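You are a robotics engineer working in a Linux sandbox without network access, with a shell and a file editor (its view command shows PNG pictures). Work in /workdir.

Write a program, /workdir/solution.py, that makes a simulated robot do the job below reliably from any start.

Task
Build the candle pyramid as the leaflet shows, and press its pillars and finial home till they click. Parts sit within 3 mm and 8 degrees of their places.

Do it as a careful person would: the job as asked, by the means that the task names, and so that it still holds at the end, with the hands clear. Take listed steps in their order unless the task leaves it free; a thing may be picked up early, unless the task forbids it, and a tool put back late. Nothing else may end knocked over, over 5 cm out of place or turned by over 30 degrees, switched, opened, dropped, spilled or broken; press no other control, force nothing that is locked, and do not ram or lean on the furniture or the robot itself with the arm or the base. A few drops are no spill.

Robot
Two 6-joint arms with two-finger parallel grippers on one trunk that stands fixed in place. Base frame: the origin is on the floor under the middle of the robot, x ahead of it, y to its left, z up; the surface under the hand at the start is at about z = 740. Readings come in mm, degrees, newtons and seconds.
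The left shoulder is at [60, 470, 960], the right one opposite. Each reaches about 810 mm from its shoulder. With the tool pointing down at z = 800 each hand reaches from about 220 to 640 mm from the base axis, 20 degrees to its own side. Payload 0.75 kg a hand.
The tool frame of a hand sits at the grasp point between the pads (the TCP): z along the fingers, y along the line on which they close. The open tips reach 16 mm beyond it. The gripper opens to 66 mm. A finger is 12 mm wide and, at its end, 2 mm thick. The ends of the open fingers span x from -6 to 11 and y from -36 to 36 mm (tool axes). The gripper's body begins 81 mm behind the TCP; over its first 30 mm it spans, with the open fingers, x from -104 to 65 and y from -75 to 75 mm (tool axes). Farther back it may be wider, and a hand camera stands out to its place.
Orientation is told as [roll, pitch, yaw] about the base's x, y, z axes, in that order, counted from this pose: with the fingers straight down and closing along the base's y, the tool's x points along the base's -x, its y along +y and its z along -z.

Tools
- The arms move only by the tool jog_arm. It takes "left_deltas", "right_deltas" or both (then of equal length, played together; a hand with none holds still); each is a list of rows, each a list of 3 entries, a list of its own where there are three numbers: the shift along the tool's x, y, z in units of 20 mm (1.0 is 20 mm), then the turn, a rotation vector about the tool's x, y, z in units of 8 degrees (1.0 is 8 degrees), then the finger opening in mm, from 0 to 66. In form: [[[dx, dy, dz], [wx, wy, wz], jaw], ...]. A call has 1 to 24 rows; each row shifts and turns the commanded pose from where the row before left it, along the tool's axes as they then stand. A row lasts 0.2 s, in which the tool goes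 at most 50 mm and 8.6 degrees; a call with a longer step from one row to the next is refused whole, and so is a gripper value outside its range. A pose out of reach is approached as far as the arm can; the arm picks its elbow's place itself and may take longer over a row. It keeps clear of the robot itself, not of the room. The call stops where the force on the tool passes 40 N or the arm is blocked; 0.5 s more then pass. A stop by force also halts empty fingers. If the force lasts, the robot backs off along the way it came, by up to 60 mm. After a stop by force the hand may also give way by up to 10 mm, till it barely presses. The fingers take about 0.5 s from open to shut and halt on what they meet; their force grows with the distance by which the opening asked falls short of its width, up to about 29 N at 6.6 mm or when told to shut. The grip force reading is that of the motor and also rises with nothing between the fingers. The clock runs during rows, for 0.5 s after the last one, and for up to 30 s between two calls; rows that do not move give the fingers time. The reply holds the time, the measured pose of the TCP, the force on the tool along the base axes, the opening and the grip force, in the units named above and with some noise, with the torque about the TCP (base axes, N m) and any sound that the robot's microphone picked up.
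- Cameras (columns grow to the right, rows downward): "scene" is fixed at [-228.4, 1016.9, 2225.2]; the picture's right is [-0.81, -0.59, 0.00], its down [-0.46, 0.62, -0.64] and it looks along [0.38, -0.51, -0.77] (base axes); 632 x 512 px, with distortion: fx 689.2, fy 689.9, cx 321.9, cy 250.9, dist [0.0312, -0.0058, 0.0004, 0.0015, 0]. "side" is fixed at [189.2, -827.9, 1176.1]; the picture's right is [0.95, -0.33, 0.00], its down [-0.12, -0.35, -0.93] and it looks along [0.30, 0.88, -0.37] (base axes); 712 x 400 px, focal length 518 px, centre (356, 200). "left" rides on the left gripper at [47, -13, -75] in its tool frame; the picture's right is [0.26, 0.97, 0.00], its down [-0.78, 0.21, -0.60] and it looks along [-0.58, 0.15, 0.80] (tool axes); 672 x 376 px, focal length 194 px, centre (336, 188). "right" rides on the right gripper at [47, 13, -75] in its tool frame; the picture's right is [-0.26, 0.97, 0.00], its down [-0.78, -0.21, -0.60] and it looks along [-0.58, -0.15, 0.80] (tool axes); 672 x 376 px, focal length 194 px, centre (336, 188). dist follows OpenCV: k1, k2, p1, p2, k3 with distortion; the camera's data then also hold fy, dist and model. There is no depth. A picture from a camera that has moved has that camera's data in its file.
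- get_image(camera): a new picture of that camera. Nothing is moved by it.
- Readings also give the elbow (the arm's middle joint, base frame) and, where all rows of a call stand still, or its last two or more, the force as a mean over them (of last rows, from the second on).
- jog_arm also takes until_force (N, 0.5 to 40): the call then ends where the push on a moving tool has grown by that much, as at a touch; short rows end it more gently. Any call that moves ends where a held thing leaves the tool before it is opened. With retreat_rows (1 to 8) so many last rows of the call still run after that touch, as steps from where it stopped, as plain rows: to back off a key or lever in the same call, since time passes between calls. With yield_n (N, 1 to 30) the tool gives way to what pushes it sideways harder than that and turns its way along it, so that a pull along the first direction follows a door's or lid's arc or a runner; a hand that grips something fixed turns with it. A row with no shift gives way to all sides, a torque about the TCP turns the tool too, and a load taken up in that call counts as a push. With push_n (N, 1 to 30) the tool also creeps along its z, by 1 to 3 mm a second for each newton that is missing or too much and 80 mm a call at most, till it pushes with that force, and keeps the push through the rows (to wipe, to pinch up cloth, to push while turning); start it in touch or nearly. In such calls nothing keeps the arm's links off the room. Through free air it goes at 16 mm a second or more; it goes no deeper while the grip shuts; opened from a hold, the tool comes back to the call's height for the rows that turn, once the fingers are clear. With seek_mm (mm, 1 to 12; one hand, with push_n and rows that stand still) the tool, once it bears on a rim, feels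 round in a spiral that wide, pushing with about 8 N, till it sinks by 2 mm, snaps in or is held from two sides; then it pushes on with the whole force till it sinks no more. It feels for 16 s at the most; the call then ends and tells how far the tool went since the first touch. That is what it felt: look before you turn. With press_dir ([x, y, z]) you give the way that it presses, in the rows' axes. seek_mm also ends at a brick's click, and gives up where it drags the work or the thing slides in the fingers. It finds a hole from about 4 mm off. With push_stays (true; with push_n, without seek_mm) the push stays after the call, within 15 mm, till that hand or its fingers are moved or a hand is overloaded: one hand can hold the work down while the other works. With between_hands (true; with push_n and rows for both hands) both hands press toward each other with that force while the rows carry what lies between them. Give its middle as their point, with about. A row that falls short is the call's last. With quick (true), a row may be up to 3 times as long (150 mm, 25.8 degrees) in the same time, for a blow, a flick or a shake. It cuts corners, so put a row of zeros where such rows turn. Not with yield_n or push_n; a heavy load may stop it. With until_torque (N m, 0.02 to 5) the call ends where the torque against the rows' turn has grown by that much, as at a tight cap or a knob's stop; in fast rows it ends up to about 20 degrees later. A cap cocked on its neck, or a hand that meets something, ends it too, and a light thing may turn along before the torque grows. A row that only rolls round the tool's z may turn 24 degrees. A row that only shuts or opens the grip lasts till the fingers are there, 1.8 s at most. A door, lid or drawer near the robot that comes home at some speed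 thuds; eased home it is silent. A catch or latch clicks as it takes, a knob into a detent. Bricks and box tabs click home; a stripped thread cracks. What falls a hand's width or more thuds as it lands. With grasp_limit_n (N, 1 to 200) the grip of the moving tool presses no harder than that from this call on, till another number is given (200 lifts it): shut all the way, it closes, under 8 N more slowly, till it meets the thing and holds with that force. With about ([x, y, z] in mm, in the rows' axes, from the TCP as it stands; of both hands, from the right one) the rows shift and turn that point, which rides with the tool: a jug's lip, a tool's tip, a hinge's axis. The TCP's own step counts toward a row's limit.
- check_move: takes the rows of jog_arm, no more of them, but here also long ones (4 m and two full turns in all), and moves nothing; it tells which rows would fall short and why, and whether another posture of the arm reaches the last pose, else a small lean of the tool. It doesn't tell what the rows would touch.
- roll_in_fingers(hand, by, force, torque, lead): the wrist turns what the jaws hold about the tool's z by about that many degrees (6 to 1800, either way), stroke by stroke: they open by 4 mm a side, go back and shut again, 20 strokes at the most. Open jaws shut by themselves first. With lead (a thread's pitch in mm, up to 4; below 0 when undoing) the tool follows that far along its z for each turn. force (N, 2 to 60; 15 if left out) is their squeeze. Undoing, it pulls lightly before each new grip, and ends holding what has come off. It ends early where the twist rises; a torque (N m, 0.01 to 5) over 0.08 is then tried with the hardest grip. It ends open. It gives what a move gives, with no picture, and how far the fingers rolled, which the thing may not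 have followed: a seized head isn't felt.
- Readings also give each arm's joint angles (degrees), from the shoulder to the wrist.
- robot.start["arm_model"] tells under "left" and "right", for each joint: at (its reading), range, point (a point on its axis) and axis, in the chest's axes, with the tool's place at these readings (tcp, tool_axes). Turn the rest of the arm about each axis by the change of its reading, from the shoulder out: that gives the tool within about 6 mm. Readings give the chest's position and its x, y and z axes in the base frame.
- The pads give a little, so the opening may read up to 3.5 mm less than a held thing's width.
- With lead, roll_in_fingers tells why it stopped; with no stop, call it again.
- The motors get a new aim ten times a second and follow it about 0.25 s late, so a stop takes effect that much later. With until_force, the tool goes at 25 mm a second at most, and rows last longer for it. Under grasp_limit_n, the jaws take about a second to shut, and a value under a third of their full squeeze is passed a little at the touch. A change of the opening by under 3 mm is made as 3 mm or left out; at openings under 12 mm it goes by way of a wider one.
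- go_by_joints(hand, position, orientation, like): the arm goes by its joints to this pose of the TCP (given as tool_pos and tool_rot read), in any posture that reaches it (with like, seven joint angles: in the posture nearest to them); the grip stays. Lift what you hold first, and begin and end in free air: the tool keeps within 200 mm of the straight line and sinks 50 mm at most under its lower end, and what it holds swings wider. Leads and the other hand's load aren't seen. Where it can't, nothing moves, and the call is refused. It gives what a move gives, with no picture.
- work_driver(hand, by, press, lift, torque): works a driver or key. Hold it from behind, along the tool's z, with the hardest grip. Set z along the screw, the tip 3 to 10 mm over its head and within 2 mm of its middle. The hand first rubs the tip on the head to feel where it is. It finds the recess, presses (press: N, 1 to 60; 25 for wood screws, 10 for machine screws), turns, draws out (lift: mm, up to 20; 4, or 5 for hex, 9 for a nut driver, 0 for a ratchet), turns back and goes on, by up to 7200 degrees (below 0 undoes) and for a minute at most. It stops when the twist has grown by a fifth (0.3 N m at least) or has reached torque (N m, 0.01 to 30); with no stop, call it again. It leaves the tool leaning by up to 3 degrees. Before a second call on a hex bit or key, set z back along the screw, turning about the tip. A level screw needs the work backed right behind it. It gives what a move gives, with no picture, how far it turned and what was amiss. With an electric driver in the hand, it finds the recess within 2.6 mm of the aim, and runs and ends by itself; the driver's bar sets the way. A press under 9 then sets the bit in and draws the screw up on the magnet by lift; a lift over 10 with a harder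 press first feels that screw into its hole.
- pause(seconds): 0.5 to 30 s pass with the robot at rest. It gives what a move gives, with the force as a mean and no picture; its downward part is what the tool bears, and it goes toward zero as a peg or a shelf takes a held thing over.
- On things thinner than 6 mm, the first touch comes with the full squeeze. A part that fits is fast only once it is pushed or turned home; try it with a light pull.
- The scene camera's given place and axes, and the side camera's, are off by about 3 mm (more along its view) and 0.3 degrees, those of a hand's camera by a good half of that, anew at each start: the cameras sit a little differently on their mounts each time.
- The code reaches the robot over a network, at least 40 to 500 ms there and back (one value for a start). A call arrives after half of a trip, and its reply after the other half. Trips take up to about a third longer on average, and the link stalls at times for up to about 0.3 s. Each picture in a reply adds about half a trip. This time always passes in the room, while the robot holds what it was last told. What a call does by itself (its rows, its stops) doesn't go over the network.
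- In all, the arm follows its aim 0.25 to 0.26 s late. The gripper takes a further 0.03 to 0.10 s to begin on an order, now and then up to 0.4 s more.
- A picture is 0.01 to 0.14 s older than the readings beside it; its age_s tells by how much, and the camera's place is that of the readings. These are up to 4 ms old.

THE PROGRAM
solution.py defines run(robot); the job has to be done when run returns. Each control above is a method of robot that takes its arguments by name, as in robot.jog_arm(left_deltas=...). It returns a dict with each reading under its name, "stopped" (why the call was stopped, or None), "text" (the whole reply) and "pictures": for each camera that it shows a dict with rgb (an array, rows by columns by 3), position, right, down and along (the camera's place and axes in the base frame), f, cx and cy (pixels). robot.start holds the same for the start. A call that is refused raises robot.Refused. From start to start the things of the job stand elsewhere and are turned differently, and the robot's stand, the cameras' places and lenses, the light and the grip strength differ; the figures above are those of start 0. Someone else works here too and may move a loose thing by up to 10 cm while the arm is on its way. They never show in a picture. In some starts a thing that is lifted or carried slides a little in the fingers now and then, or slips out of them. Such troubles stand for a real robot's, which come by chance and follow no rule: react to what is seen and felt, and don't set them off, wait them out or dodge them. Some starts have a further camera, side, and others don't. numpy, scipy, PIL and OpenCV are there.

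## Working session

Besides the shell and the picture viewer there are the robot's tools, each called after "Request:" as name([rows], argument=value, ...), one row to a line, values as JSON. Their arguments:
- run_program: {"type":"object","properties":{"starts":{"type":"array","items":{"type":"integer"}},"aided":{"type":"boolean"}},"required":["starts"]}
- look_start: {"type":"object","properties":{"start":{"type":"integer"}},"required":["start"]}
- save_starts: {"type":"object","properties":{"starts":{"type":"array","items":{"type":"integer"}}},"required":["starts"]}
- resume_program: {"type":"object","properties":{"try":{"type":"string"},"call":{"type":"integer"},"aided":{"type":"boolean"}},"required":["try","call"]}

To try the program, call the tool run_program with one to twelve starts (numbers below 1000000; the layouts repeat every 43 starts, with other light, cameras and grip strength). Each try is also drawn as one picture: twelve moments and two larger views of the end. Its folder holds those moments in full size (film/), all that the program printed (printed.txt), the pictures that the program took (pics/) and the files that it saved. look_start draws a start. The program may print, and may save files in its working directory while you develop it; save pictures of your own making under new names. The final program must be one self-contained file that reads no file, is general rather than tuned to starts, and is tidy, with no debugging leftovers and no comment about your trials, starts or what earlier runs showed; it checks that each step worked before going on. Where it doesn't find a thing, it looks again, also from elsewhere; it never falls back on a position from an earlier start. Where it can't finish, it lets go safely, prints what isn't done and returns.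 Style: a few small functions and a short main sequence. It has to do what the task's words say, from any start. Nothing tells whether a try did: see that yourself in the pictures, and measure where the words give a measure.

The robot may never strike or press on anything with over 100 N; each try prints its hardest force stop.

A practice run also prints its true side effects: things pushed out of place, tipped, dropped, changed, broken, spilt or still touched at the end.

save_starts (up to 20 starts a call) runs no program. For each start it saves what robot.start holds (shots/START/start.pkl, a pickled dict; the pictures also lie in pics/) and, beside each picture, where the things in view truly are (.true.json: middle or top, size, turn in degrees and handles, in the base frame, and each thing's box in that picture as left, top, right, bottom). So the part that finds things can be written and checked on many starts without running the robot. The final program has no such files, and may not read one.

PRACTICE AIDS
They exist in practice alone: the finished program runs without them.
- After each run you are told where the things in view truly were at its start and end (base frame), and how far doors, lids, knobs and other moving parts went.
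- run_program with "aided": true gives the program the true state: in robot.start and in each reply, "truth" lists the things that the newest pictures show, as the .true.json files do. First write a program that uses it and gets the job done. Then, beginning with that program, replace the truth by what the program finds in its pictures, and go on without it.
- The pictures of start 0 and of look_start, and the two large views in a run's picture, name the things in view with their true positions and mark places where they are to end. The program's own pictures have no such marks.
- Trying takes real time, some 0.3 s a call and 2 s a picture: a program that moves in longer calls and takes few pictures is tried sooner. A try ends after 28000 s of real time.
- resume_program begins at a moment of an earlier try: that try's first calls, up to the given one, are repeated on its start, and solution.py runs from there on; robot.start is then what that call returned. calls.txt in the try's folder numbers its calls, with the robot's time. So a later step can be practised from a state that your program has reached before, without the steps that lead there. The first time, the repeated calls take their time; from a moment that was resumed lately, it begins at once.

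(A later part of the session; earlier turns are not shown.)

```bash
cd /workdir; wc -l src/*; cat src/p9_skills*
```

```text
    65 src/p1_geo.py
   117 src/p2_shapes.py
    58 src/p3_parts.txt
    99 src/p3z_nodes.py
   193 src/p4_view.py
   238 src/p5_arm.py
   296 src/p6_fit.py
   313 src/p7_plan.py
   352 src/p8_shop.py
   668 src/p9_skills.py
  2399 total
# ---------------------------------------------------------------- picking and placing

IN_HAND = (0.8, 0.3, 0.8, 1.2, 2.5, 1.2)
PLAY = {"base": (1.2, 1.2, 0, 0, 0, 0.8), "turntable": (0.2, 0.2, 0.1, 0.5, 0.5, 7), "pillar": (0, 0, 0, 0.3, 0.3, 0),
        "yoke": (0.6, 0.6, 0.1, 0.3, 0.3, 0.3), "hub": (0.3, 0.3, 0.1, 1, 1, 7)}
STANDING = ("turntable", "hub", "yoke", "candle")
SETBACKS = 3
PECKS = [(0, 0), (0, 0), (1, 0), (-1, 0), (0, 1), (0, -1), (2, 0), (-2, 0)]
PRESS_FORCES = (8, 14, 20, 25, 30, 34)


def close_in(shop, plan, part):
    """Bring the open fingers round a part under the camera's eye."""
    arm, grip = plan.arm, plan.grip
    arm.work = part
    shop.travel(arm, exits(part.T @ grip.T)[0], grip.opening)
    for distance in (16, 0):
        view = shop.look(arm)
        log("  near", part.kind, view.scores.get(part), step_between(arm.tool.T, part.T @ grip.T))  #dev
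        if distance and shop.turn_round(view, part):
            raise Trouble("it lies the other way round")
        if not shop.track(view, part):
            raise Trouble("it isn't where it was", part)
        arm.grip = grip
        arm.slide(part.T @ grip.T @ shift(0, 0, -distance))
    for allowed in (1.6, 2.2):
        if np.linalg.norm(apply(inverse(arm.tool.T), (part.T @ grip.T)[:3, 3]) * (0.8, 1.2, 0.7)) > allowed:
            arm.slide(part.T @ grip.T)
    log("  close", step_between(np.eye(4), inverse(arm.tool.T) @ part.T @ grip.T))  #dev


def back_off(arm):
    """Open the fingers and draw them back."""
    arm.set_opening(arm.grip.opening)
    arm.held = arm.grip = None
    arm.slide(exits(arm.tool.T)[0])


def grasp(shop, plan, part):
    """Shut the fingers on a part."""
    arm, grip = plan.arm, plan.grip
    if not arm:
        raise Trouble("no grip would do", part)
    close_in(shop, plan, part)
    arm.slipped, arm.setbacks = False, 0
    arm.set_opening(0)
    log("  width", arm.width, arm.grip.width)  #dev
    if arm.empty or abs(arm.width + 1 - grip.width) > 3.5 * grip.play:
        raise Trouble("the grip missed")


def take_hold(shop, arm, part):
    """Take a grasped part to ride with the hand, centred between the fingers."""
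    grip, pads = arm.grip, arm.tool.T @ arm.grip.pads
    aside = (inverse(pads) @ part.T @ grip.T @ grip.pads)[1, 3]
    T = shift(*-aside * pads[:3, 1]) @ part.T @ grip.T @ inverse(grip.held)
    shop.settle(part, arm.tool, T, np.multiply(IN_HAND, grip.play), pads)
    arm.held, part.seat = part, None


def pick(shop, plan, part):
    """Grip a part and lift it."""
    arm, stand, rest = plan.arm, part.parent, part.local
    lift = max(LIFT, ENTRY[part.kind] + 10) if shop.one("base") in part.lineage() else LIFT
    grasp(shop, plan, part)
    take_hold(shop, arm, part)
    start = arm.tool.T
    arm.slide(shift(0, 0, lift) @ start, 90, free=False)
    view = watch(shop, arm)
    if stand and not shop.track(view, stand) and pooled(view.scores, shop.family(stand))[1] < 0.12:
        arm.slide(start, 40, free=False)
        shop.settle(part, stand, stand.T @ rest, np.multiply(NUDGE, 0.3))
        arm.held = None
        raise Trouble("its stand came along", part)


def give_up_hold(arm, reason):
    """Stop the step; the held part has to be laid down and gripped anew."""
    arm.setbacks = SETBACKS
    raise Trouble(reason)


def watch(shop, arm, target=None):
    """Look at the held part and at what it is going onto; follow it if it has slid in the fingers."""
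    part, pads = arm.held, arm.tool.T @ arm.grip.pads
    shop.belief.loosen(part, np.multiply(IN_HAND, 0.2), pads)
    before = part.local  #dev
    view = shop.look(arm)
    found = not arm.empty and (shop.track(view, part) or find_in_hand(shop, view, arm))
    arm.slipped |= not found
    if arm.empty:
        raise Trouble("it slipped out of the fingers")
    if target and not found:
        give_up_hold(arm, "it has shifted in the fingers")
    if target and target.kind == "hub" and view.scores.get(target, (0,))[0] < 2 * SEEN:
        give_up_hold(arm, "it hides the hub")
    log("  held", view.scores.get(part), step_between(before @ shift(*part.shape.middle), part.local @ shift(*part.shape.middle)), arm.width, view.scores.get(target))  #dev
    if target and not shop.track(view, target):
        raise Trouble(f"the {target.kind} isn't where it was", target)
    return view


def watch_across(shop, arm):
    """Let the other hand's camera tell how far the held part is from this hand's camera."""
    part, pads = arm.held, arm.tool.T @ arm.grip.pads
    shop.belief.loosen(part, IN_HAND, pads)
    before = inverse(shop.one("base").T) @ part.T  #dev
    with contextlib.suppress(Trouble):
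        view = shop.look_across(arm, part.T[:3, 3] + 5 * UP)
        if view:
            if not shop.track(view, part):
                find_in_hand(shop, view, arm)
            d = step_between(shop.one("base").T @ before, part.T); sight = unit((part.T[:3, 3] - arm.camera.T[:3, 3]) * [1, 1, 0]); M = np.array([sight, np.cross(UP, sight), UP])  #dev
            log("  ACROSS", part.kind, view.scores.get(part), M @ d[:3], M @ d[3:])  #dev


def find_in_hand(shop, view, arm):
    """Find a held part again that has slid or swung far in the fingers."""
    part, pads = arm.held, arm.tool.T @ arm.grip.pads
    swings = [turn("y", angle) for angle in (0, 20, -20, 45, -45)] + [turn("x", angle) for angle in (20, -20)]
    for drop, swing in itertools.product((0, 8, 16), swings):
        T = shift(0, 0, -drop) @ pads @ swing @ inverse(pads) @ part.T
        if shop.try_moved(view, part, inverse(part.T) @ T, SLIP, pads):
            return True
    return False


def hand_over(shop, giver, seats):
    """Let the other hand take a roughly held vane by its root; returns the hand that then holds the vane."""
    part, taker = giver.held, shop.other(giver)
    obstacles, hold = shop.obstacles(part), inverse(part.local)
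    plan = plan_onward(taker, part, seats, obstacles,
                       lambda grip: tightness(hands_apart(hold, giver.grip.opening, grip) - HANDS_APART / 2))
    log("  onward", round(plan.cost, 2), plan.arm and (plan.grip.T[:3, 2], hands_apart(hold, giver.grip.opening, plan.grip)))  #dev
    meeting = plan_meeting(giver, taker, plan.grip, obstacles) if plan.arm else None
    if meeting is None:
        return giver
    shop.travel(giver, meeting @ hold)
    watch(shop, giver)
    grasp(shop, plan, part)
    take_hold(shop, taker, part)
    giver.held = None
    back_off(giver)
    view = shop.look(giver)
    shop.track(view, part)
    log("  given", view.scores.get(part))  #dev
    watch(shop, taker)
    return taker


def carry(shop, arm, places, target):
    """Bring the held part over the place that suits the hold best; returns its index and the part's turn there."""
    part = arm.held
    height = ENTRY[part.kind] + HOVER if target else LIFT
    visits = Visits(arm, arm.grip.but(T=inverse(part.local)), part, equal_poses(part, places), height)
    end = visits.best(shop.obstacles(part))[1]
    if end is None:
        return None
    k = min(range(len(places)), key=lambda k: np.linalg.norm(places[k][:3, 3] - end[:3, 3]))
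    log("  carry", k, arm.joints_for(end @ inverse(part.local)).round())  #dev
    shop.travel(arm, end @ shift(0, 0, height) @ inverse(part.local))
    watch(shop, arm, target)
    return k, inverse(places[k]) @ end


def thread(shop, arm, target, place, mouth, last):
    """Get the held part into the mouth of a hole that lies this high over its place, in light pecks.

    A peck goes down in stages, each with the lag that shows a block. Through the last mouth it goes to the bottom.
    """
    part, felt = arm.held, 0.0
    stages = [(4, 2.6), (8.5, 3.5)] if mouth > 12 else [(4, 2.6)]
    stages += [(mouth + 2.5, 8 if part.kind in PRESS_GRIPS else 6)] * last

    def move(aim, speed=80, free=False):
        """Move the part's foot to this offset from the mouth; returns by how much it misses that."""
        goal = shift(*aim) @ place() @ shift(0, 0, mouth)
        if np.linalg.norm((goal - part.T)[:2, 3]) > 7:
            raise Trouble("its place has moved")
        arm.slide(goal @ inverse(part.local), speed, free)
        log("  at", aim, step_between(goal, part.T), arm.force)  #dev
        return part.T[:3, 3] - goal[:3, 3]
    for peck, (ahead, across) in enumerate(PECKS):
        sight = unit((part.T[:3, 3] - arm.camera.T[:3, 3]) * [1, 1, 0])
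        aim = ahead * sight + across * np.cross(UP, sight) + felt * UP
        for tries, height in enumerate((7, 3.5, 3, 2.6, 2.6, 2.6)):
            miss = move(aim + UP * height, free=height + mouth > ENTRY[part.kind])
            if tries < 2:
                watch(shop, arm, target)
                if not tries and peck in (1, 4):
                    watch_across(shop, arm)
                miss = (part.T - place() @ shift(0, 0, mouth))[:3, 3] - aim
            if tries and np.linalg.norm(miss[:2]) < 0.45 + 0.1 * tries:
                break
        if all(move(aim - UP * depth, 40)[2] < lag for depth, lag in stages):
            return
        felt = float(np.clip((part.T - place())[2, 3] - mouth - 0.3, 0, 3.5))
        log("  BLOCKED", part.kind, (ahead, across), round((part.T - place())[2, 3] - mouth, 1))  #dev
        unsettle(shop)
    raise Trouble("it doesn't go in")


def let_go(shop, arm):
    """Leave the held part where it is taken to be; returns whether it is then seen there."""
    part, arm.held = arm.held, None
    back_off(arm)
    view = shop.look(arm)
    seen = shop.track(view, part)
    log("  left", view.scores.get(part), seen)  #dev
    return seen


def unsettle(shop):
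    """Allow for the pyramid having been moved a little by a touch."""
    for body in shop.family(shop.one("base")):
        shop.belief.loosen(body, PLAY.get(body.kind, np.zeros(6)))


def holder(shop, part):
    return next((arm for arm in shop.arms if arm.held is part), None)


def set_down(shop, part, places):
    """Take a held part to one of some places on the table, or else put it down as it is held."""
    arm = holder(shop, part)
    chosen = carry(shop, arm, places, None)
    if not chosen:
        places = places_as_held(shop, part)
        chosen = carry(shop, arm, places, None)
    if not chosen:
        raise Trouble("there is no place to put it down")
    place = places[chosen[0]] @ chosen[1]
    arm.slide(shift(0, 0, 6) @ place @ inverse(part.local), 80)
    arm.slide(shift(0, 0, -3) @ place @ inverse(part.local), 40, free=False)
    shop.settle(part, None, part.T, (1, 1, 1, 3, 3, 3), shift(*part.middle))
    if not let_go(shop, arm):
        raise Trouble("it didn't stay where it was put", part)


def free_spots(shop, part):
    """A few spots for a part that are well clear of the other things."""
    xy = np.mgrid[300:620:20, -480:481:20].reshape(2, -1).T
    others = np.vstack([apply(body.T, body.shape.skin(8)[0]) for body in shop.bodies if body is not part])
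    room = cKDTree(others[others[:, 2] > BOARD_Z + 1, :2]).query(xy)[0] - part.shape.radius
    ways = 0.9 * part.shape.radius * (np.array(list(np.ndindex(3, 3))) - 1)
    floors = [floor_heights(shop.bodies, xy + way) for way in ways]
    room[(np.ptp(floors, axis=0) > 0) | (floors[4] > BOARD_Z) | ~shop.on_table(xy, part.shape.radius + 15)] = -1
    worth = np.minimum(room, 50) + np.minimum(np.linalg.norm(xy - shop.one("base").T[:2, 3], axis=1), 260) / 3
    worth -= np.linalg.norm(xy - part.middle[:2], axis=1) / 15 + np.abs(xy[:, 0] - 420) / 10
    spots = []
    for _ in range(3):
        k = np.where(room > 4, worth, -np.inf).argmax()
        spots += [shift(*xy[k], floors[4][k])] if room[k] > 4 else []
        room[np.linalg.norm(xy - xy[k], axis=1) < 90] = -1
    return spots


def resting_places(shop, part):
    """Poses in which a part could be put down and would stay."""
    places = [spot @ T for spot in free_spots(shop, part) for T in resting_poses(part.kind, 45)]
    if part.kind == "vane":
        return [T for T in places if T[2, 1] < -0.95]
    return [T for T in places if (T[2, 2] > 0.99) == (part.kind in STANDING) or part.kind == "finial"]


def places_as_held(shop, part):
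    """Poses in which a held part or the fingertips would just touch the table, with the hand pointing down."""
    places = []
    for heading, tilt, roll in itertools.product(range(0, 360, 45), (0, 25), (-35, 0, 35)):
        tool = tool_pose(0, 0, 0, heading, tilt) @ turn("x", roll)
        T = tool @ part.local
        low = min(apply(T, part.shape.vertices)[:, 2].min(), apply(tool, hand_shape(40).vertices)[:, 2].min() - 4)
        places.append(shift(*-apply(T, part.shape.middle)[:2], -low) @ T)
    return [spot @ T for spot in free_spots(shop, part) for T in places]


def plan_aside(shop, part, places, *more):
    """The best plan for laying a part in one of some places, by any grip, if these further things stood in the way."""
    obstacles = Obstacles([body for body in shop.bodies if body is not part] + list(more))
    return plan_transfer(shop.arms, part, places, obstacles, GRIPS[part.kind] + ROUGH_GRIPS.get(part.kind, []))


def lay_handier(shop, part, seats):
    """Lay a part down so that it can better be taken to a seat; returns whether there was such a way."""
    obstacles, places = shop.obstacles(*shop.all(part.kind)), resting_places(shop, part)
    costs = np.array([plan_transfer(shop.arms, Body(part.kind, T), seats, obstacles).cost for T in places])
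    handy = [T for T, cost in zip(places, costs) if cost < min(costs.min() + 1.5, AWKWARD)]
    for options in (handy, places) if handy else ():
        plan = plan_aside(shop, part, options)
        log("  handier", len(options), "of", len(places), costs.min().round(1), round(plan.cost, 2), plan.arm and plan.grip.width)  #dev
        if plan.cost < (AWKWARD + 2 if options is handy else np.inf):
            pick(shop, plan, part)
            set_down(shop, part, options)
            return True
    return False


def stand_up(shop, part):
    """Stand a lying part on its foot, or else lay it handier for that."""
    places = [T for T in resting_places(shop, part) if T[2, 2] > 0.99]
    plan = plan_aside(shop, part, places)
    log("  stand up", round(plan.cost, 2), plan.arm and (plan.arm.side, (plan.grip.T @ plan.grip.pads)[:3, 3], plan.grip.T[:3, 2]))  #dev
    if plan.cost < AWKWARD or not lay_handier(shop, part, places):
        pick(shop, plan, part)
        set_down(shop, part, places)


def hemmed_in(shop, part):
    """Whether a loose part can be taken now, but hardly once the pyramid stands beside it."""
    base = shop.one("base")
    if part.parent or np.linalg.norm(part.middle - base.middle) > 240:
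        return False
    places = resting_places(shop, part)
    now, later = (plan_aside(shop, part, places, *more).cost for more in ([], [Body("pyramid", base.T)]))
< truncated lines 327-353 >
    "finial": ("hub", [shift(0, 0, 19)]),
}


def seat_pose(shop, kind, k):
    """Where a part of this kind belongs, as the things that hold it now stand."""
    parent, seats = SEATS[kind]
    T = shop.one(parent).T @ seats[k]
    if kind == "yoke":
        a, b = (apply(pillar.T, UP * 114) for pillar in sorted(shop.all("pillar"), key=lambda pillar: pillar.seat))
        return shift(*(a + b) / 2) @ turn("z", bearing(a - b))
    if kind == "spindle":
        axis = apply(shop.one("yoke").T, UP * 5) - T[:3, 3]
        return pose(T[:3, 3], Rotation.align_vectors([axis], [T[:3, 2]])[0].as_matrix() @ T[:3, :3])
    return T


def free_seats(shop, kind):
    return [k for k in range(len(SEATS[kind][1])) if all(part.seat != k for part in shop.all(kind))]


def sits(shop, part, k):
    """Whether a part is where it belongs."""
    x, y, z = apply(inverse(seat_pose(shop, part.kind, k)), part.T[:3, 3])
    tilt = angle_between(seat_pose(shop, part.kind, k)[:3, 2], part.T[:3, 2])
    log("SITS", part.kind, np.array([x, y, z, tilt]))  #dev
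    return math.hypot(x, y) < 2.5 and z < (5 if part.kind in PRESS_GRIPS else 2.5) and tilt < 6.5


def seat_poses(shop, kind):
    return [seat_pose(shop, kind, k) for k in free_seats(shop, kind)]


def best_plan(shop, parts):
    """The part that is best taken to a free seat next, and the plan for it."""
    seats = seat_poses(shop, parts[0].kind)
    plans = [(part, plan_transfer(shop.arms, part, seats, shop.obstacles(part))) for part in parts]
    return min(plans, key=lambda option: option[1].cost)


def turn_rotor(shop, cost):
    """Turn the rotor to where the next step, whose cost this tells, isn't awkward; returns whether there was such a way."""
    hub = shop.one("hub")
    vanes = [vane for vane in shop.all("vane") if vane.seat is not None]
    for angle in (30, -30, 60, -60, 90, -90, 120, -120) if vanes else ():
        with turned_by(hub, angle):
            if cost() > AWKWARD:
                continue
        step = float(np.clip(angle, -60, 60))
        spin = hub.T @ turn("z", step) @ inverse(hub.T)
        plans = [(vane, plan_transfer(shop.arms, vane, [spin @ vane.T], shop.obstacles(*vanes), ROOT_GRIPS))
                 for vane in vanes]
        vane, plan = min(plans, key=lambda option: option[1].cost)
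        log("  rotor", angle, plan.cost)  #dev
        if plan.arm:
            close_in(shop, plan, vane)
            arm = plan.arm
            arm.set_opening(plan.grip.width + 4)
            arc = [hub.T @ turn("z", share * step) @ vane.local @ plan.grip.T for share in np.linspace(0, 1, 9)[1:]]
            arm.follow([arm.joints_for(T) for T in arc], 40, free=False)
            hub.local = hub.local @ turn("z", step)
            unsettle(shop)
            back_off(arm)
            shop.track(shop.look(arm), hub)
            return True
    return False


def take_to_pass(shop, vanes):
    """Pick up a loose vane that the other hand can then put in, or turn the rotor for that; returns whether there was a way."""
    plans = [(vane, plan_transfer(shop.arms, vane, [vane.T], shop.obstacles(vane), passing_grips())) for vane in vanes]
    vane, plan = min(plans, key=lambda option: option[1].cost)
    log("PASS", round(plan.cost, 2), plan.arm and (plan.arm.side, plan.grip.width, (plan.grip.T @ plan.grip.pads)[:3, 3], (vane.T @ plan.grip.T)[:3, 2], plan.grip.play))  #dev
    if plan.cost > 2 * AWKWARD:
        return False

    def onward():
        return plan_onward(shop.other(plan.arm), vane, seat_poses(shop, "vane"), shop.obstacles(vane)).cost
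    if onward() < AWKWARD or not turn_rotor(shop, onward):
        pick(shop, plan, vane)
    return True


def take_vane(shop, vanes):
    """Pick up one of these vanes, or else make one handier to take; returns whether there was a way."""
    vane, plan = best_plan(shop, vanes)
    log("PLAN vane", plan.arm and plan.arm.side, round(plan.cost, 2), *([(plan.grip.T @ plan.grip.pads)[:3, 3], plan.grip.T[:3, 2], plan.arm.joints_for(vane.T @ plan.grip.T).round()] if plan.arm else []))  #dev
    loose = [vane for vane in vanes if not vane.parent]
    if plan.cost > AWKWARD:
        if loose and take_to_pass(shop, loose) or turn_rotor(shop, lambda: best_plan(shop, vanes)[1].cost):
            return True
    if plan.cost < AWKWARD + 3:
        pick(shop, plan, vane)
        return True
    for vane in vanes:
        places = resting_places(shop, vane)
        if (plan := plan_aside(shop, vane, places)).arm:
            log("  aside", round(plan.cost, 2), plan.grip.width)  #dev
            pick(shop, plan, vane)
            set_down(shop, vane, places)
            return True
    return False


def take_next(shop, parts):
    """Pick up one of these like parts, or else make one handier to take; returns whether there was a way."""
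    kind = parts[0].kind
    if kind == "vane":
        return take_vane(shop, parts)
    part, plan = best_plan(shop, parts)
    log("PLAN", kind, plan.arm and plan.arm.side, round(plan.cost, 2), *([(plan.grip.T @ plan.grip.pads)[:3, 3], plan.grip.T[:3, 2], plan.arm.joints_for(part.T @ plan.grip.T).round()] if plan.arm else []))  #dev
    if plan.cost > AWKWARD and any(lay_handier(shop, other, seat_poses(shop, kind)) for other in parts):
        return True
    if plan.arm:
        pick(shop, plan, part)
    return plan.arm is not None


def put_in(shop, arm):
    """Put the held part into a free seat, or else lay it down."""
    part, entry = arm.held, ENTRY[arm.held.kind]
    target, free = shop.one(SEATS[part.kind][0]), free_seats(shop, part.kind)
    if part.kind == "vane" and arm.grip.rough and arm.setbacks < SETBACKS:
        arm = hand_over(shop, arm, seat_poses(shop, part.kind))
    chosen = not arm.grip.rough and arm.setbacks < SETBACKS and carry(shop, arm, seat_poses(shop, part.kind), target)
    if not chosen:
        return lay_aside(shop, part)
    k, spin = free[chosen[0]], chosen[1]

    def place():
        return seat_pose(shop, part.kind, k) @ spin
    if part.kind == "spindle":
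        thread(shop, arm, shop.one("yoke"), place, entry, last=False)
    thread(shop, arm, target, place, 19.5 if part.kind == "spindle" else entry, last=True)
    proud = 1.5 * (part.kind in PRESS_GRIPS and not part.clicked)
    lean = 0.4 if part.kind in ("spindle", "yoke") else 1.5
    shop.settle(part, shop.one("yoke") if part.kind == "spindle" else target, place() @ shift(0, 0, proud),
                (0.4, 0.4, 1 + proud / 2, lean, lean, lean), place() @ shift(0, 0, entry))
    unsettle(shop)
    if not let_go(shop, arm):
        raise Trouble("it didn't stay in its place", part)
    if not sits(shop, part, k):
        raise Trouble("it doesn't sit right")
    part.seat = k


def fit_part(shop, parts):
    """Put one of these like parts into its place, unless it is there already."""
    if not any(arm.held for arm in shop.arms):
        for part, k in itertools.product(parts, free_seats(shop, parts[0].kind)):
            if shop.one("base") in part.lineage() and sits(shop, part, k):
                part.seat = k
                return
        lying = [part for part in parts if part.T[2, 2] < 0.9]
        if lying and lying[0].kind == "finial":
            stand_up(shop, lying[0])
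        elif not any(take_next(shop, some) for some in (lying, [part for part in parts if part not in lying]) if some):
            raise Trouble("no grip would do", parts[0])
    for arm in [arm for arm in shop.arms if arm.held]:
        put_in(shop, arm)


def press_home(shop, part):
    """Press a pillar or the finial down till it clicks."""
    plan = plan_transfer(shop.arms, part, [part.T], shop.obstacles(part), PRESS_GRIPS[part.kind])
    log("PRESS", part.kind, plan.arm and plan.arm.side, round(plan.cost, 2), *([plan.grip.T[:3, 2], plan.arm.joints_for(part.T @ plan.grip.T).round()] if plan.arm else []))  #dev
    if not plan.arm:
        raise Trouble("no grip would do")
    arm = plan.arm
    close_in(shop, plan, part)
    shop.belief.loosen(part, (0.4, 0.4, 2, 1, 1, 0))
    unsettle(shop)
    arm.set_opening(0 if part.kind == "pillar" else 5)
    log("  width", arm.width)  #dev
    if arm.width > EMPTY:
        arm.push_down(PRESS_FORCES, 9)
    back_off(arm)
    shop.track(shop.look(arm), part)
    sits(shop, part, part.seat)  #dev
    if not part.clicked:
        raise Trouble("it didn't click")


def base_spot(shop):
    """A place for the base that both arms reach well, and to which it can be slid clear of the other things."""
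    xy = np.mgrid[330:600:6, -120:140:6].reshape(2, -1).T
    xy = xy[shop.on_table(xy, 102)]
    ways = np.linspace(xy, shop.one("base").T[:2, 3], 8, endpoint=False)
    cost = sum((np.maximum(np.linalg.norm(xy - SHOULDERS[side][:2], axis=1) - easy, 0) / 50) ** 2
               for side, easy in (("left", 520), ("right", 560)))
    for body in shop.bodies:
        if body.kind != "base":
            gaps = cKDTree(apply(body.T, body.shape.skin(8)[0])[:, :2]).query(ways)[0] - 98
            cost += 10 * np.maximum(10 - gaps.min(0), 0) + (body.kind not in SUPPORTS) * np.maximum(60 - gaps[0], 0) / 20
    return xy[cost.argmin()]


def place_base(shop, base):
    """Slide the base, which is too heavy to lift at arm's length, to where both arms can build on it."""
    spot = base_spot(shop)
    if np.linalg.norm(base.T[:2, 3] - spot) > 20 or abs(bearing(base.T[:3, 0]) % 180 - 135) > 25:
        places = [shift(*spot, TABLE_Z) @ turn("z", yaw) for yaw in (-45, -37, -53)]
        plan = plan_transfer(shop.arms, base, places, shop.obstacles(base))
        grasp(shop, plan, base)
        arm, hold = plan.arm, inverse(base.T) @ plan.arm.tool.T
        end = min(equal_poses(base, places), key=lambda T: strain(arm.joints_for(T @ hold)))
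        log("  slide", arm.side, step_between(base.T, end), arm.joints_for(end @ hold).round())  #dev
        try:
            arm.slide(shift(0, 0, 4) @ end @ hold, 80, free=False)
        finally:
            shop.settle(base, None, laid_flat(arm.tool.T @ inverse(hold)), np.multiply(FLAT, (0.3, 0.3, 1, 1, 1, 2)))
        log("  slid", step_between(end @ hold, arm.tool.T), arm.force)  #dev
        if not let_go(shop, arm):
            raise Trouble("it didn't stay where it was put", base)
    base.seat = 0


def next_step(shop):
    """The first step of the leaflet that isn't done: its name, a function and what that works on."""
    base = shop.one("base")
    if len(shop.family(base)) == 1:
        if base.seat is None:
            return "the base", place_base, base
        for part in shop.all("vane") + shop.all("finial") if not holder(shop, shop.one("turntable")) else ():
            if holder(shop, part) or hemmed_in(shop, part):
                return "making room for the pyramid", lay_aside, part
    for kind in SEATS:
        if kind in DEV.get("skip", ()):  #dev
            continue  #dev
        loose = [part for part in shop.all(kind) if part.seat is None]
        for part in shop.all(kind):
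            if kind in PRESS_GRIPS and part.seat is not None and not part.clicked:
                return f"the click of {kind} {len(shop.all(kind)) - len(loose)}", press_home, part
        if loose:
            return f"{kind} {len(shop.all(kind)) - len(loose) + 1}", fit_part, loose
    return None


def recover(shop, suspect):
    """Get the hands clear after some trouble, and look for what may have got lost."""
    suspects = [suspect] if suspect and not holder(shop, suspect) else []
    for arm in sorted(shop.arms, key=lambda arm: arm.held is not None):
        with contextlib.suppress(Trouble):
            if arm.held and arm.empty:
                suspects.append(arm.held)
                shop.lose(arm.held)
                arm.held = None
            if arm.held:
                arm.setbacks += 1
                threaded = arm.held.kind == "spindle" and np.linalg.norm((arm.held.T - shop.one("base").T)[:2, 3]) < 20
                arm.slide(shift(0, 0, max(25, threaded * (YOKE_TOP + 12 - arm.held.T[2, 3]))) @ arm.tool.T, 80, free=False)
            elif arm.grip:
                back_off(arm)
    for body in suspects:
        shop.look_again(body)


def build(shop):
    """Work through the leaflet; returns the name of the step that couldn't be done, if any."""
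    tries = collections.Counter()
    while step := next_step(shop):
        name, action, subject = step
        tries[name] += 1
        dev_step(shop, name)  #dev
        if tries[name] > TRIES or not shop.find_missing():
            return name
        try:
            action(shop, subject)
        except Trouble as trouble:
            log("TROUBLE", name, trouble)  #dev
            recover(shop, trouble.suspect)
    return None


def inspect(shop):
    """Look at the pyramid from all round; returns the parts that aren't seen in their places."""
    parts = [body for body in shop.things if body.kind in SEATS and body.seat is not None]
    shares = collections.defaultdict(list)
    for view in shop.look_at(shop.one("base").T[:3, 3] + UP * 110, 210, shop.arms):
        for kind in ("turntable", "hub"):
            shop.track(view, shop.one(kind))
        for part, (count, share) in matches(view, shop.around(view.arm), parts).items():
            shares[part] += [share] if count >= SEEN else []
    log("INSPECT", [(part.kind, np.round(shares[part], 2)) for part in parts])  #dev
    return [part for part in parts if max(shares[part], default=1) < BORNE_OUT or not sits(shop, part, part.seat)]


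def mend(shop):
    """Put back small parts that have come out of place; returns what is still amiss, if anything."""
    amiss = inspect(shop)
    if amiss and all(part.kind in ("fir", "toadstool", "snowman", "candle", "vane") for part in amiss):
        for part in amiss:
            part.seat = None
            shop.look_again(part)
        if undone := build(shop):
            return undone
        amiss = inspect(shop)
    return ", ".join(f"the seat of a {part.kind}" for part in amiss)


def clear_hands(shop):
    """Lay down what is still held, and take the hands away."""
    for arm in shop.arms:
        with contextlib.suppress(Trouble):
            if arm.held:
                lay_aside(shop, arm.held)
        with contextlib.suppress(Trouble):
            if arm.grip:
                back_off(arm)
        with contextlib.suppress(Trouble):
            shop.go(arm, own_side(arm, *PARKED))


def find_things(shop):
    """Survey the table, if need be again from elsewhere; returns whether that worked."""
    for offset in ((0, 0, 0, 0, 0), (-20, 30, 30, 10, 5)):
        with contextlib.suppress(Trouble):
            shop.survey(offset)
            return shop.find_missing()
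    return False


def run(robot):
    shop = Workshop(robot)
    undone = build(shop) or mend(shop) if find_things(shop) else "finding all the parts"
    clear_hands(shop)
    print(f"Not done: {undone}, and what comes after." if undone else "The pyramid is built.")
```

```bash
cd /workdir; sed -n 325,356p src/p9_skills.py; cat src/p8_shop.py
```

```text
# ---------------------------------------------------------------- the pyramid

AWKWARD, TRIES = 7.0, 8
SEAT = 15.8
YOKE_TOP = TABLE_Z + SEAT + 124
SEATS = {
    "turntable": ("base", [shift(0, 0, SEAT)]),
    "fir": ("turntable", [shift(0, 0, PLATE) @ FIGURE_SOCKETS[0]]),
    "toadstool": ("turntable", [shift(0, 0, PLATE) @ FIGURE_SOCKETS[1]]),
    "snowman": ("turntable", [shift(0, 0, PLATE) @ FIGURE_SOCKETS[2]]),
    "candle": ("base", [shift(*at, SEAT) for at in CUPS]),
    "pillar": ("base", [shift(*at, SEAT) for at in PILLAR_SOCKETS]),
    "yoke": ("base", [shift(0, 0, SEAT + 114)]),
    "spindle": ("turntable", [shift(0, 0, PLATE)]),
    "hub": ("spindle", [shift(0, 0, 121.7)]),
    "vane": ("hub", [shift(0, 0, 19) @ slot for slot in SLOTS]),
    "finial": ("hub", [shift(0, 0, 19)]),
}


def seat_pose(shop, kind, k):
    """Where a part of this kind belongs, as the things that hold it now stand."""
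    parent, seats = SEATS[kind]
    T = shop.one(parent).T @ seats[k]
    if kind == "yoke":
        a, b = (apply(pillar.T, UP * 114) for pillar in sorted(shop.all("pillar"), key=lambda pillar: pillar.seat))
        return shift(*(a + b) / 2) @ turn("z", bearing(a - b))
    if kind == "spindle":
        axis = apply(shop.one("yoke").T, UP * 5) - T[:3, 3]
        return pose(T[:3, 3], Rotation.align_vectors([axis], [T[:3, 2]])[0].as_matrix() @ T[:3, :3])
    return T
# ---------------------------------------------------------------- the workshop

LOOSE_KINDS = ["base", "turntable", "hub"] + ["vane"] * 6 + ["fir", "toadstool", "snowman", "finial"]
ON_STANDS = {
    "right board": [("candle", shift(*at)) for at in CANDLE_STANDS] + [("pillar", shift(*at)) for at in PILLAR_STANDS]
    + [("spindle", shift(*SPINDLE_STAND))],
    "left board": [("yoke", shift(0, 0, 8))],
}
SURVEY = [(370, 155, 945, -15, -10), (330, 165, 945, -30, 0), (500, 240, 945, -100, -35),
          (550, 430, 950, -105, -20), (385, 570, 945, -90, 25), (315, 550, 945, -65, 50)]
PARKED = (300, 500, 990, -20, 10)
LEAFLET_FOOT = 5.0
FLAT = (10, 10, 0.05, 0.02, 0.02, 3)
ROUGHLY = (2.5, 2.5, 1, 3, 3, 3)
NUDGE = (5, 5, 2, 8, 8, 8)
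SLIP = (4, 0.4, 6, 3, 12, 3)
SEEN, BORNE_OUT, WELL_BORNE_OUT = 18, 0.27, 0.42


def own_side(arm, x, y, z, heading, tilt):
    """The tool pose that is given for the left arm, mirrored for the right one."""
    sign = 1 if arm.side == "left" else -1
    return tool_pose(x, sign * y, z, sign * heading, tilt)


def laid_flat(T):
    return shift(*T[:2, 3], TABLE_Z) @ turn("z", bearing(T[:3, 0]))


def pooled(scores, bodies):
    """How many edge points of these bodies a view should show, and the share that it bears out."""
    counts, shares = np.array([scores.get(body, (0, 0.0)) for body in bodies]).T
    return counts.sum(), counts @ shares / max(counts.sum(), 1)


@contextlib.contextmanager
def turned_by(body, angle):
    before = body.local
    body.local = before @ turn("z", angle)
    try:
        yield
    finally:
        body.local = before


class Workshop:
    """The two arms, and what is known of the things on the table."""

    def __init__(self, robot):
        self.belief = Belief()
        self.arms = [Arm(robot, side, self.belief) for side in ("right", "left")]
        self.things, self.missing, self.outline = [], [], None

    @property
    def bodies(self):
        """The things whose places are known."""
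        return [body for body in self.things if not any(link in self.missing for link in body.lineage())]

    def all(self, kind):
        return [body for body in self.things if body.kind == kind]

    def one(self, kind):
        return self.all(kind)[0]

    def other(self, arm):
        return self.arms[1 - self.arms.index(arm)]

    def around(self, arm):
        """All that an arm's camera may see."""
        return self.bodies + arm.fingers + self.other(arm).fingers + [self.other(arm).palm]

    def obstacles(self, *without):
        """All known things but these, and what sits on them."""
        return Obstacles([body for body in self.bodies if not any(link in without for link in body.lineage())])

    def in_the_way(self, arm):
        """All that a hand and its load have to keep clear of."""
        return Obstacles([body for body in self.around(arm) if body.parent is not arm.tool])

    def settle(self, body, parent, T, sigma, frame=None):
        """Take a thing to be at this pose, on this parent."""
        self.belief.attach(body, parent, T, sigma, frame)
        if body in self.missing:
            self.missing.remove(body)
        if body not in self.things:
            self.things.append(body)
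        return body

    def lose(self, body):
        body.local, body.parent, body.seat, body.clicked = body.T, None, None, False
        if body not in self.missing:
            self.missing.append(body)

    def travel(self, arm, T, opening=None):
        """Move a hand to a pose round the known things, after the other one has got out of the way."""
        other = self.other(arm)
        if abs(other.tool.T[1, 3]) < 420 and not other.held:
            self.go(other, own_side(other, *PARKED))
        if opening is not None:
            arm.opening = opening
        self.go(arm, T)

    def go(self, arm, T):
        goal = arm.joints_for(T)
        path = Way(arm, goal, self.in_the_way(arm)).path()
        if path is None:
            raise Trouble("no free way")
        arm.follow(path)

    def fit(self, view, wanted):
        """Correct the belief by a view of these bodies; returns how well it shows each of them."""
        bodies = self.around(view.arm)
        refine(self.belief, view, view.arm.camera, bodies, wanted)
        return matches(view, bodies, wanted)

    def look(self, arm):
        """Take a picture and correct the belief by the things that are where they were thought to be."""
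        view = arm.view(arm.picture(), arm.q)
        wanted = [body for body in self.bodies if body.kind != "leaflet"
                  and np.linalg.norm(body.middle - view.T[:3, 3]) < 300 + body.shape.radius] + arm.fingers
        saved = self.belief.save()
        view.scores = self.fit(view, wanted)
        doubted = [body for body, (count, share) in view.scores.items() if count >= SEEN and share < BORNE_OUT]
        if doubted:
            self.belief.restore(saved)
            self.fit(view, [body for body in wanted if body not in doubted])
            view.scores = matches(view, self.around(arm), wanted)
        dev_look(self, arm, view, doubted)  #dev
        return view

    def family(self, body):
        """A body and all that it carries."""
        return [other for other in self.bodies if body in other.lineage()] or [body]

    def confirm(self, view, body, sigma, frame=None):
        """Whether a view doesn't speak against a body, if need be after letting it have moved within these spreads."""
        count, share = pooled(view.scores, self.family(body))
        if count < SEEN or share > WELL_BORNE_OUT:
            return True
        return self.try_moved(view, body, np.eye(4), sigma, frame) or share > BORNE_OUT

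    def try_moved(self, view, body, change, sigma, frame=None):
        """Take a body to have moved by about this change, if the view then fits clearly better."""
        family = self.family(body)
        saved, before = self.belief.save(), pooled(view.scores, family)[1]
        body.local = body.local @ change
        self.belief.loosen(body, sigma, frame)
        scores = self.fit(view, family)
        count, share = pooled(scores, family)
        log("moved?", body.kind, count, round(before, 2), "->", round(share, 2), "YES" * int(share > max(before + 0.04, 0.31) + 4 / (count + 1)), step_between(saved[1][self.belief.nodes.index(body)]["local"], body.local))  #dev
        if share > max(before + 0.04, 0.31) + 4 / (count + 1):
            view.scores.update(scores)
            return True
        self.belief.restore(saved)
        view.T = view.arm.camera.T
        return False

    def follow_spin(self, view, body):
        """Find out whether a round body has spun; by whole steps of its pattern only if what it carries is missed."""
        family, period = self.family(body), PERIODS[body.kind]

        def scores(yaw):
            with turned_by(body, yaw):
                return matches(view, self.around(view.arm), family, 2.0).values()

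        def shown(yaw):
            return sum(count * (share - 0.3) for count, share in scores(yaw))
        count, share = pooled(view.scores, family)
        if count >= SEEN and share < 0.55:
            yaw = max(range(-period // 2, period // 2, 5), key=shown)
            if len(family) > 1 and any(count > 3 * SEEN and share < 0.25 for count, share in scores(yaw)):
                yaw = max(range(yaw, yaw + 360, period), key=shown)
            if yaw:
                self.try_moved(view, body, turn("z", yaw), (0.3, 0.3, 0.1, 0.5, 0.5, 3))

    def track(self, view, body):
        """Whether a view bears out a body, after allowing for it and what carries it to have shifted or turned."""
        for arm in self.arms:
            if arm.held is body:
                return self.confirm(view, body, SLIP, arm.tool.T @ arm.grip.pads)
        root = body.lineage()[-1]
        steady = root.kind not in SUPPORTS or self.confirm(view, root, np.multiply(FLAT, 0.7))
        for link in body.lineage():
            if link.kind in ("turntable", "hub") or self.family(link) == self.all("base"):
                self.follow_spin(view, link)
        if body.kind in SUPPORTS or pooled(view.scores, self.family(body))[0] < SEEN:
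            return steady
        return self.confirm(view, body, np.multiply(NUDGE, 0.5 if body.parent else 1), shift(*body.middle))

    def turn_round(self, view, body):
        """Whether a view shows a loose thing to lie the other way round; if so, it is taken to lie that way."""
        if body.parent or body.kind not in TWINS:
            return False
        others, views = [other for other in self.bodies if other is not body], self.placed([view])
        same, score = best_fit(body.kind, [body.T], views, others)
        found, score = better_twin(same, score, views, others, 0.25)
        if found is same or score < GOOD_FIT:
            return False
        self.settle(body, None, found.T, ROUGHLY, shift(*found.middle))
        return True

    def look_at(self, point, distance, arms=None):
        """Views of a point from several sides, each as soon as it is taken."""
        for arm in arms or [min(self.arms, key=lambda arm: np.linalg.norm(arm.stand.T[:3, 3] - point))]:
            for swing, tilt in ((-45, 5), (0, -15), (45, 5)):
                T = tool_pose(0, 0, 0, bearing(point - arm.stand.T[:3, 3]) + swing, tilt)
                stops = [shift(*point - T[:3, :3] @ [-0.7 * way, 0, 0.7 * way] + UP * rise) @ T
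                         for way, rise in ((distance, 0), (distance, 50), (1.5 * distance, 0), (distance, 110))]
                obstacles = self.obstacles(arm.held)
                stop = next((T for T in stops if strain(arm.joints_for(T)) < 3 and hand_clearance(arm, T, obstacles) > 20), None)
                if stop is not None:
                    with contextlib.suppress(Trouble):
                        self.travel(arm, stop, None if arm.held else 66)
                        yield self.look(arm)

    def look_across(self, arm, point):
        """The other hand's view of a point near a hand, from across that hand's line of sight; None if there is none."""
        other, obstacles = self.other(arm), self.in_the_way(self.other(arm))
        sight, stops, costs = bearing(point - arm.camera.T[:3, 3]), [], []
        for heading, slope, distance, swing, tilt in itertools.product(
                range(0, 360, 15), (25, 35, 45), (170, 210, 260), (-40, -20, 0, 20, 40), (0, 20, 40)):
            eye = point - distance * tool_pose(0, 0, 0, heading, 90 - slope)[:3, 2]
            stops.append(tool_pose(*eye, heading + swing, tilt) @ shift(*-other.camera.local[:3, 3]))
            costs.append(distance / 60 + abs(swing) / 40 + 5 * math.cos(math.radians(heading - sight)) ** 2)

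        def hindrance(k):
            line = np.linspace(point, apply(stops[k], other.camera.local[:3, 3]), 60)[7:]
            free = all(body.shape.gaps(apply(inverse(body.T), line), 3).min() > 2
                       for body in self.around(other) if body not in [arm.held] + other.fingers)
            free &= hand_shape(66).gaps(apply(inverse(stops[k]), line[np.linalg.norm(line - line[-1], axis=1) > 30])).min() > 6
            return 0.0 if free and hand_clearance(other, stops[k] @ shift(-15, 0, 15), obstacles) > 20 \
                and hand_clearance(other, stops[k], obstacles) > 20 else np.inf
        cost, k = cheapest(costs + strain(other.joints_for(np.array(stops))), hindrance, 1)
        log("  across", round(cost, 1), k is not None and (round(bearing(point - apply(stops[k], other.camera.local[:3, 3])) - sight), stops[k][:3, 3].round()))  #dev
        if cost > 9:
            return None
        if np.linalg.norm(other.tool.T[:3, 3] - stops[k][:3, 3]) > 10:
            other.opening = 66
            self.go(other, stops[k])
        return self.look(other)

    def look_again(self, body):
        """Look from several sides where a thing last was; if it is gone, search the table round there."""
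        x, y = np.clip(body.middle[:2], (280, -520), (620, 520))
        root, views = body.lineage()[-1], []
        for view in self.look_at(np.array([x, y, TABLE_Z if body in self.missing else body.middle[2]]), 200):
            views.append(view)
            if view.scores.get(body, (0,))[0] >= SEEN and self.track(view, body):
                return
        if views:
            self.lose(body if any(pooled(view.scores, self.family(root))[1] > 0.2 for view in views) else root)
            self.search(views, (x - 200, x + 200, y - 200, y + 200))

    def find_missing(self):
        """Search all over the table for the missing things; returns whether none is left missing."""
        for distance in (200, 140):
            if self.missing:
                spots = [(x, y, TABLE_Z) for y in (-400, -150, 150, 400) for x in (350, 560)]
                self.search([view for spot in spots for view in self.look_at(np.array(spot), distance)])
        return not self.missing

    def survey(self, offset):
        """Look over the table with both hands, calibrate the arms and find the things."""
        self.things = [Body(kind, np.eye(4)) for kind in LOOSE_KINDS]
        self.missing = list(self.things)
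        right, left = self.arms
        left.follow([left.joints_for(own_side(left, 330, 260, 1000, -30, 0))])
        views = []
        for arm in self.arms:
            shots = []
            for stop in SURVEY:
                arm.follow([arm.joints_for(own_side(arm, *np.add(stop, offset)))])
                shots.append((arm.picture(), arm.q))
            arm.gain = table_gain([picture for picture, _ in shots])
            views += [arm.view(*shot) for shot in shots]
        for arm in self.arms:
            self.find_board(arm, [view for view in views if view.arm is arm])
        self.outline = Sweep(self.placed(views), self.bodies, (100, 900, -900, 900), 1).table_outline()
        self.search([view for view in views if view.arm is left], (200, 800, -300, 340), ["base"])
        for view in views[::-1]:
            own = self.one(view.arm.side + " board")
            self.refit(view, [body for body in self.bodies if own not in body.lineage()])
        self.find_leaflet(self.placed(views))
        self.find_standing_vanes(views)
        self.search(views)

    def refit(self, view, wanted):
        """Correct the belief by an earlier view."""
        now = view.arm.q
        view.arm.assume(view.q)
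        scores = self.fit(view, wanted)
        view.arm.assume(now)
        return scores

    @staticmethod
    def placed(views):
        return [view.arm.place(view) for view in views]

    def find_board(self, arm, views):
        """Find the board on an arm's side, and calibrate the arm on it."""
        kind = arm.side + " board"
        area = (200, 780, 0, 640) if arm.side == "left" else (200, 780, -660, 0)
        board = Body(kind, np.eye(4))
        for body in [board] + [Body(part, at, board) for part, at in ON_STANDS[kind]]:
            self.settle(body, body.parent, body.T, (0.4, 0.4, 0.1, 0.7, 0.7, 0.5))
        saved = self.belief.save()
        for T in Sweep(views, [], area, 3).guesses(kind, 4):
            self.belief.restore(saved)
            self.settle(board, None, T, np.multiply(FLAT, (2, 2, 1, 1, 1, 1.7)))
            scores = [pooled(self.refit(view, self.family(board) + arm.fingers), self.family(board)) for view in views]
            log(kind, [round(share, 2) for _, share in scores])  #dev
            if np.median([share for _, share in scores]) > 0.33:
                return
        self.belief.restore(saved)
        raise Trouble(f"the {kind} isn't in sight")

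    def find_leaflet(self, views):
        guess = Sweep(views, self.bodies, (520, 920, -350, 400)).guesses("leaflet", 1)[0]
        guesses = [shift(x, 0, LEAFLET_FOOT) @ laid_flat(guess) @ turn("z", share * bearing(guess[:3, 0]))
                   for x in (0, -15, -30) for share in (0, -1)]
        self.things.append(best_fit("leaflet", guesses, views, self.bodies)[0])

    def find_standing_vanes(self, views):
        board = self.one("left board")
        for vane, stand in zip(self.all("vane"), VANE_STANDS):
            found, score = best_fit("vane", [board.T @ stand], views, self.bodies)
            log("stand", round(score, 2), step_between(np.eye(4), inverse(board.T @ stand) @ found.T))  #dev
            if score > GOOD_FIT and np.abs(step_between(board.T @ stand, found.T)).max() < 8:
                self.settle(vane, board, board.T @ stand, (1, 0.5, 1.2, 2, 2, 2))

    def on_table(self, xy, margin):
        """Whether places lie on the table, in front of the leaflet."""
        free = depth_inside(self.outline, xy) > margin
        for leaflet in self.all("leaflet"):
            x, y = np.moveaxis((xy - leaflet.T[:2, 3]) @ leaflet.T[:2, :2], -1, 0)
            free &= (x < -margin) | (np.abs(y) > 215 + margin)
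        return free

    def search(self, views, area=SEARCH_AREA, kinds=None):
        """Look for the missing things in these views."""
        sweep = Sweep(self.placed(views), self.bodies, area)
        for body in [body for body in self.missing if kinds is None or body.kind in kinds]:
            sweep.allowed = self.on_table(sweep.xy, 80 if body.kind == "base" else 0)
            found = sweep.locate(body.kind, views, self.bodies)
            log("found", body.kind, found and found.middle.round(), found and found.T[2, :3].round(2))  #dev
            if found and body.kind in SUPPORTS:
                flipped = found.T[:3, 0] @ body.T[:3, 0] < 0
                self.settle(body, None, laid_flat(found.T) @ turn("z", 180 * flipped), FLAT)
            elif found:
                self.settle(body, None, found.T, ROUGHLY, shift(*found.middle))
```

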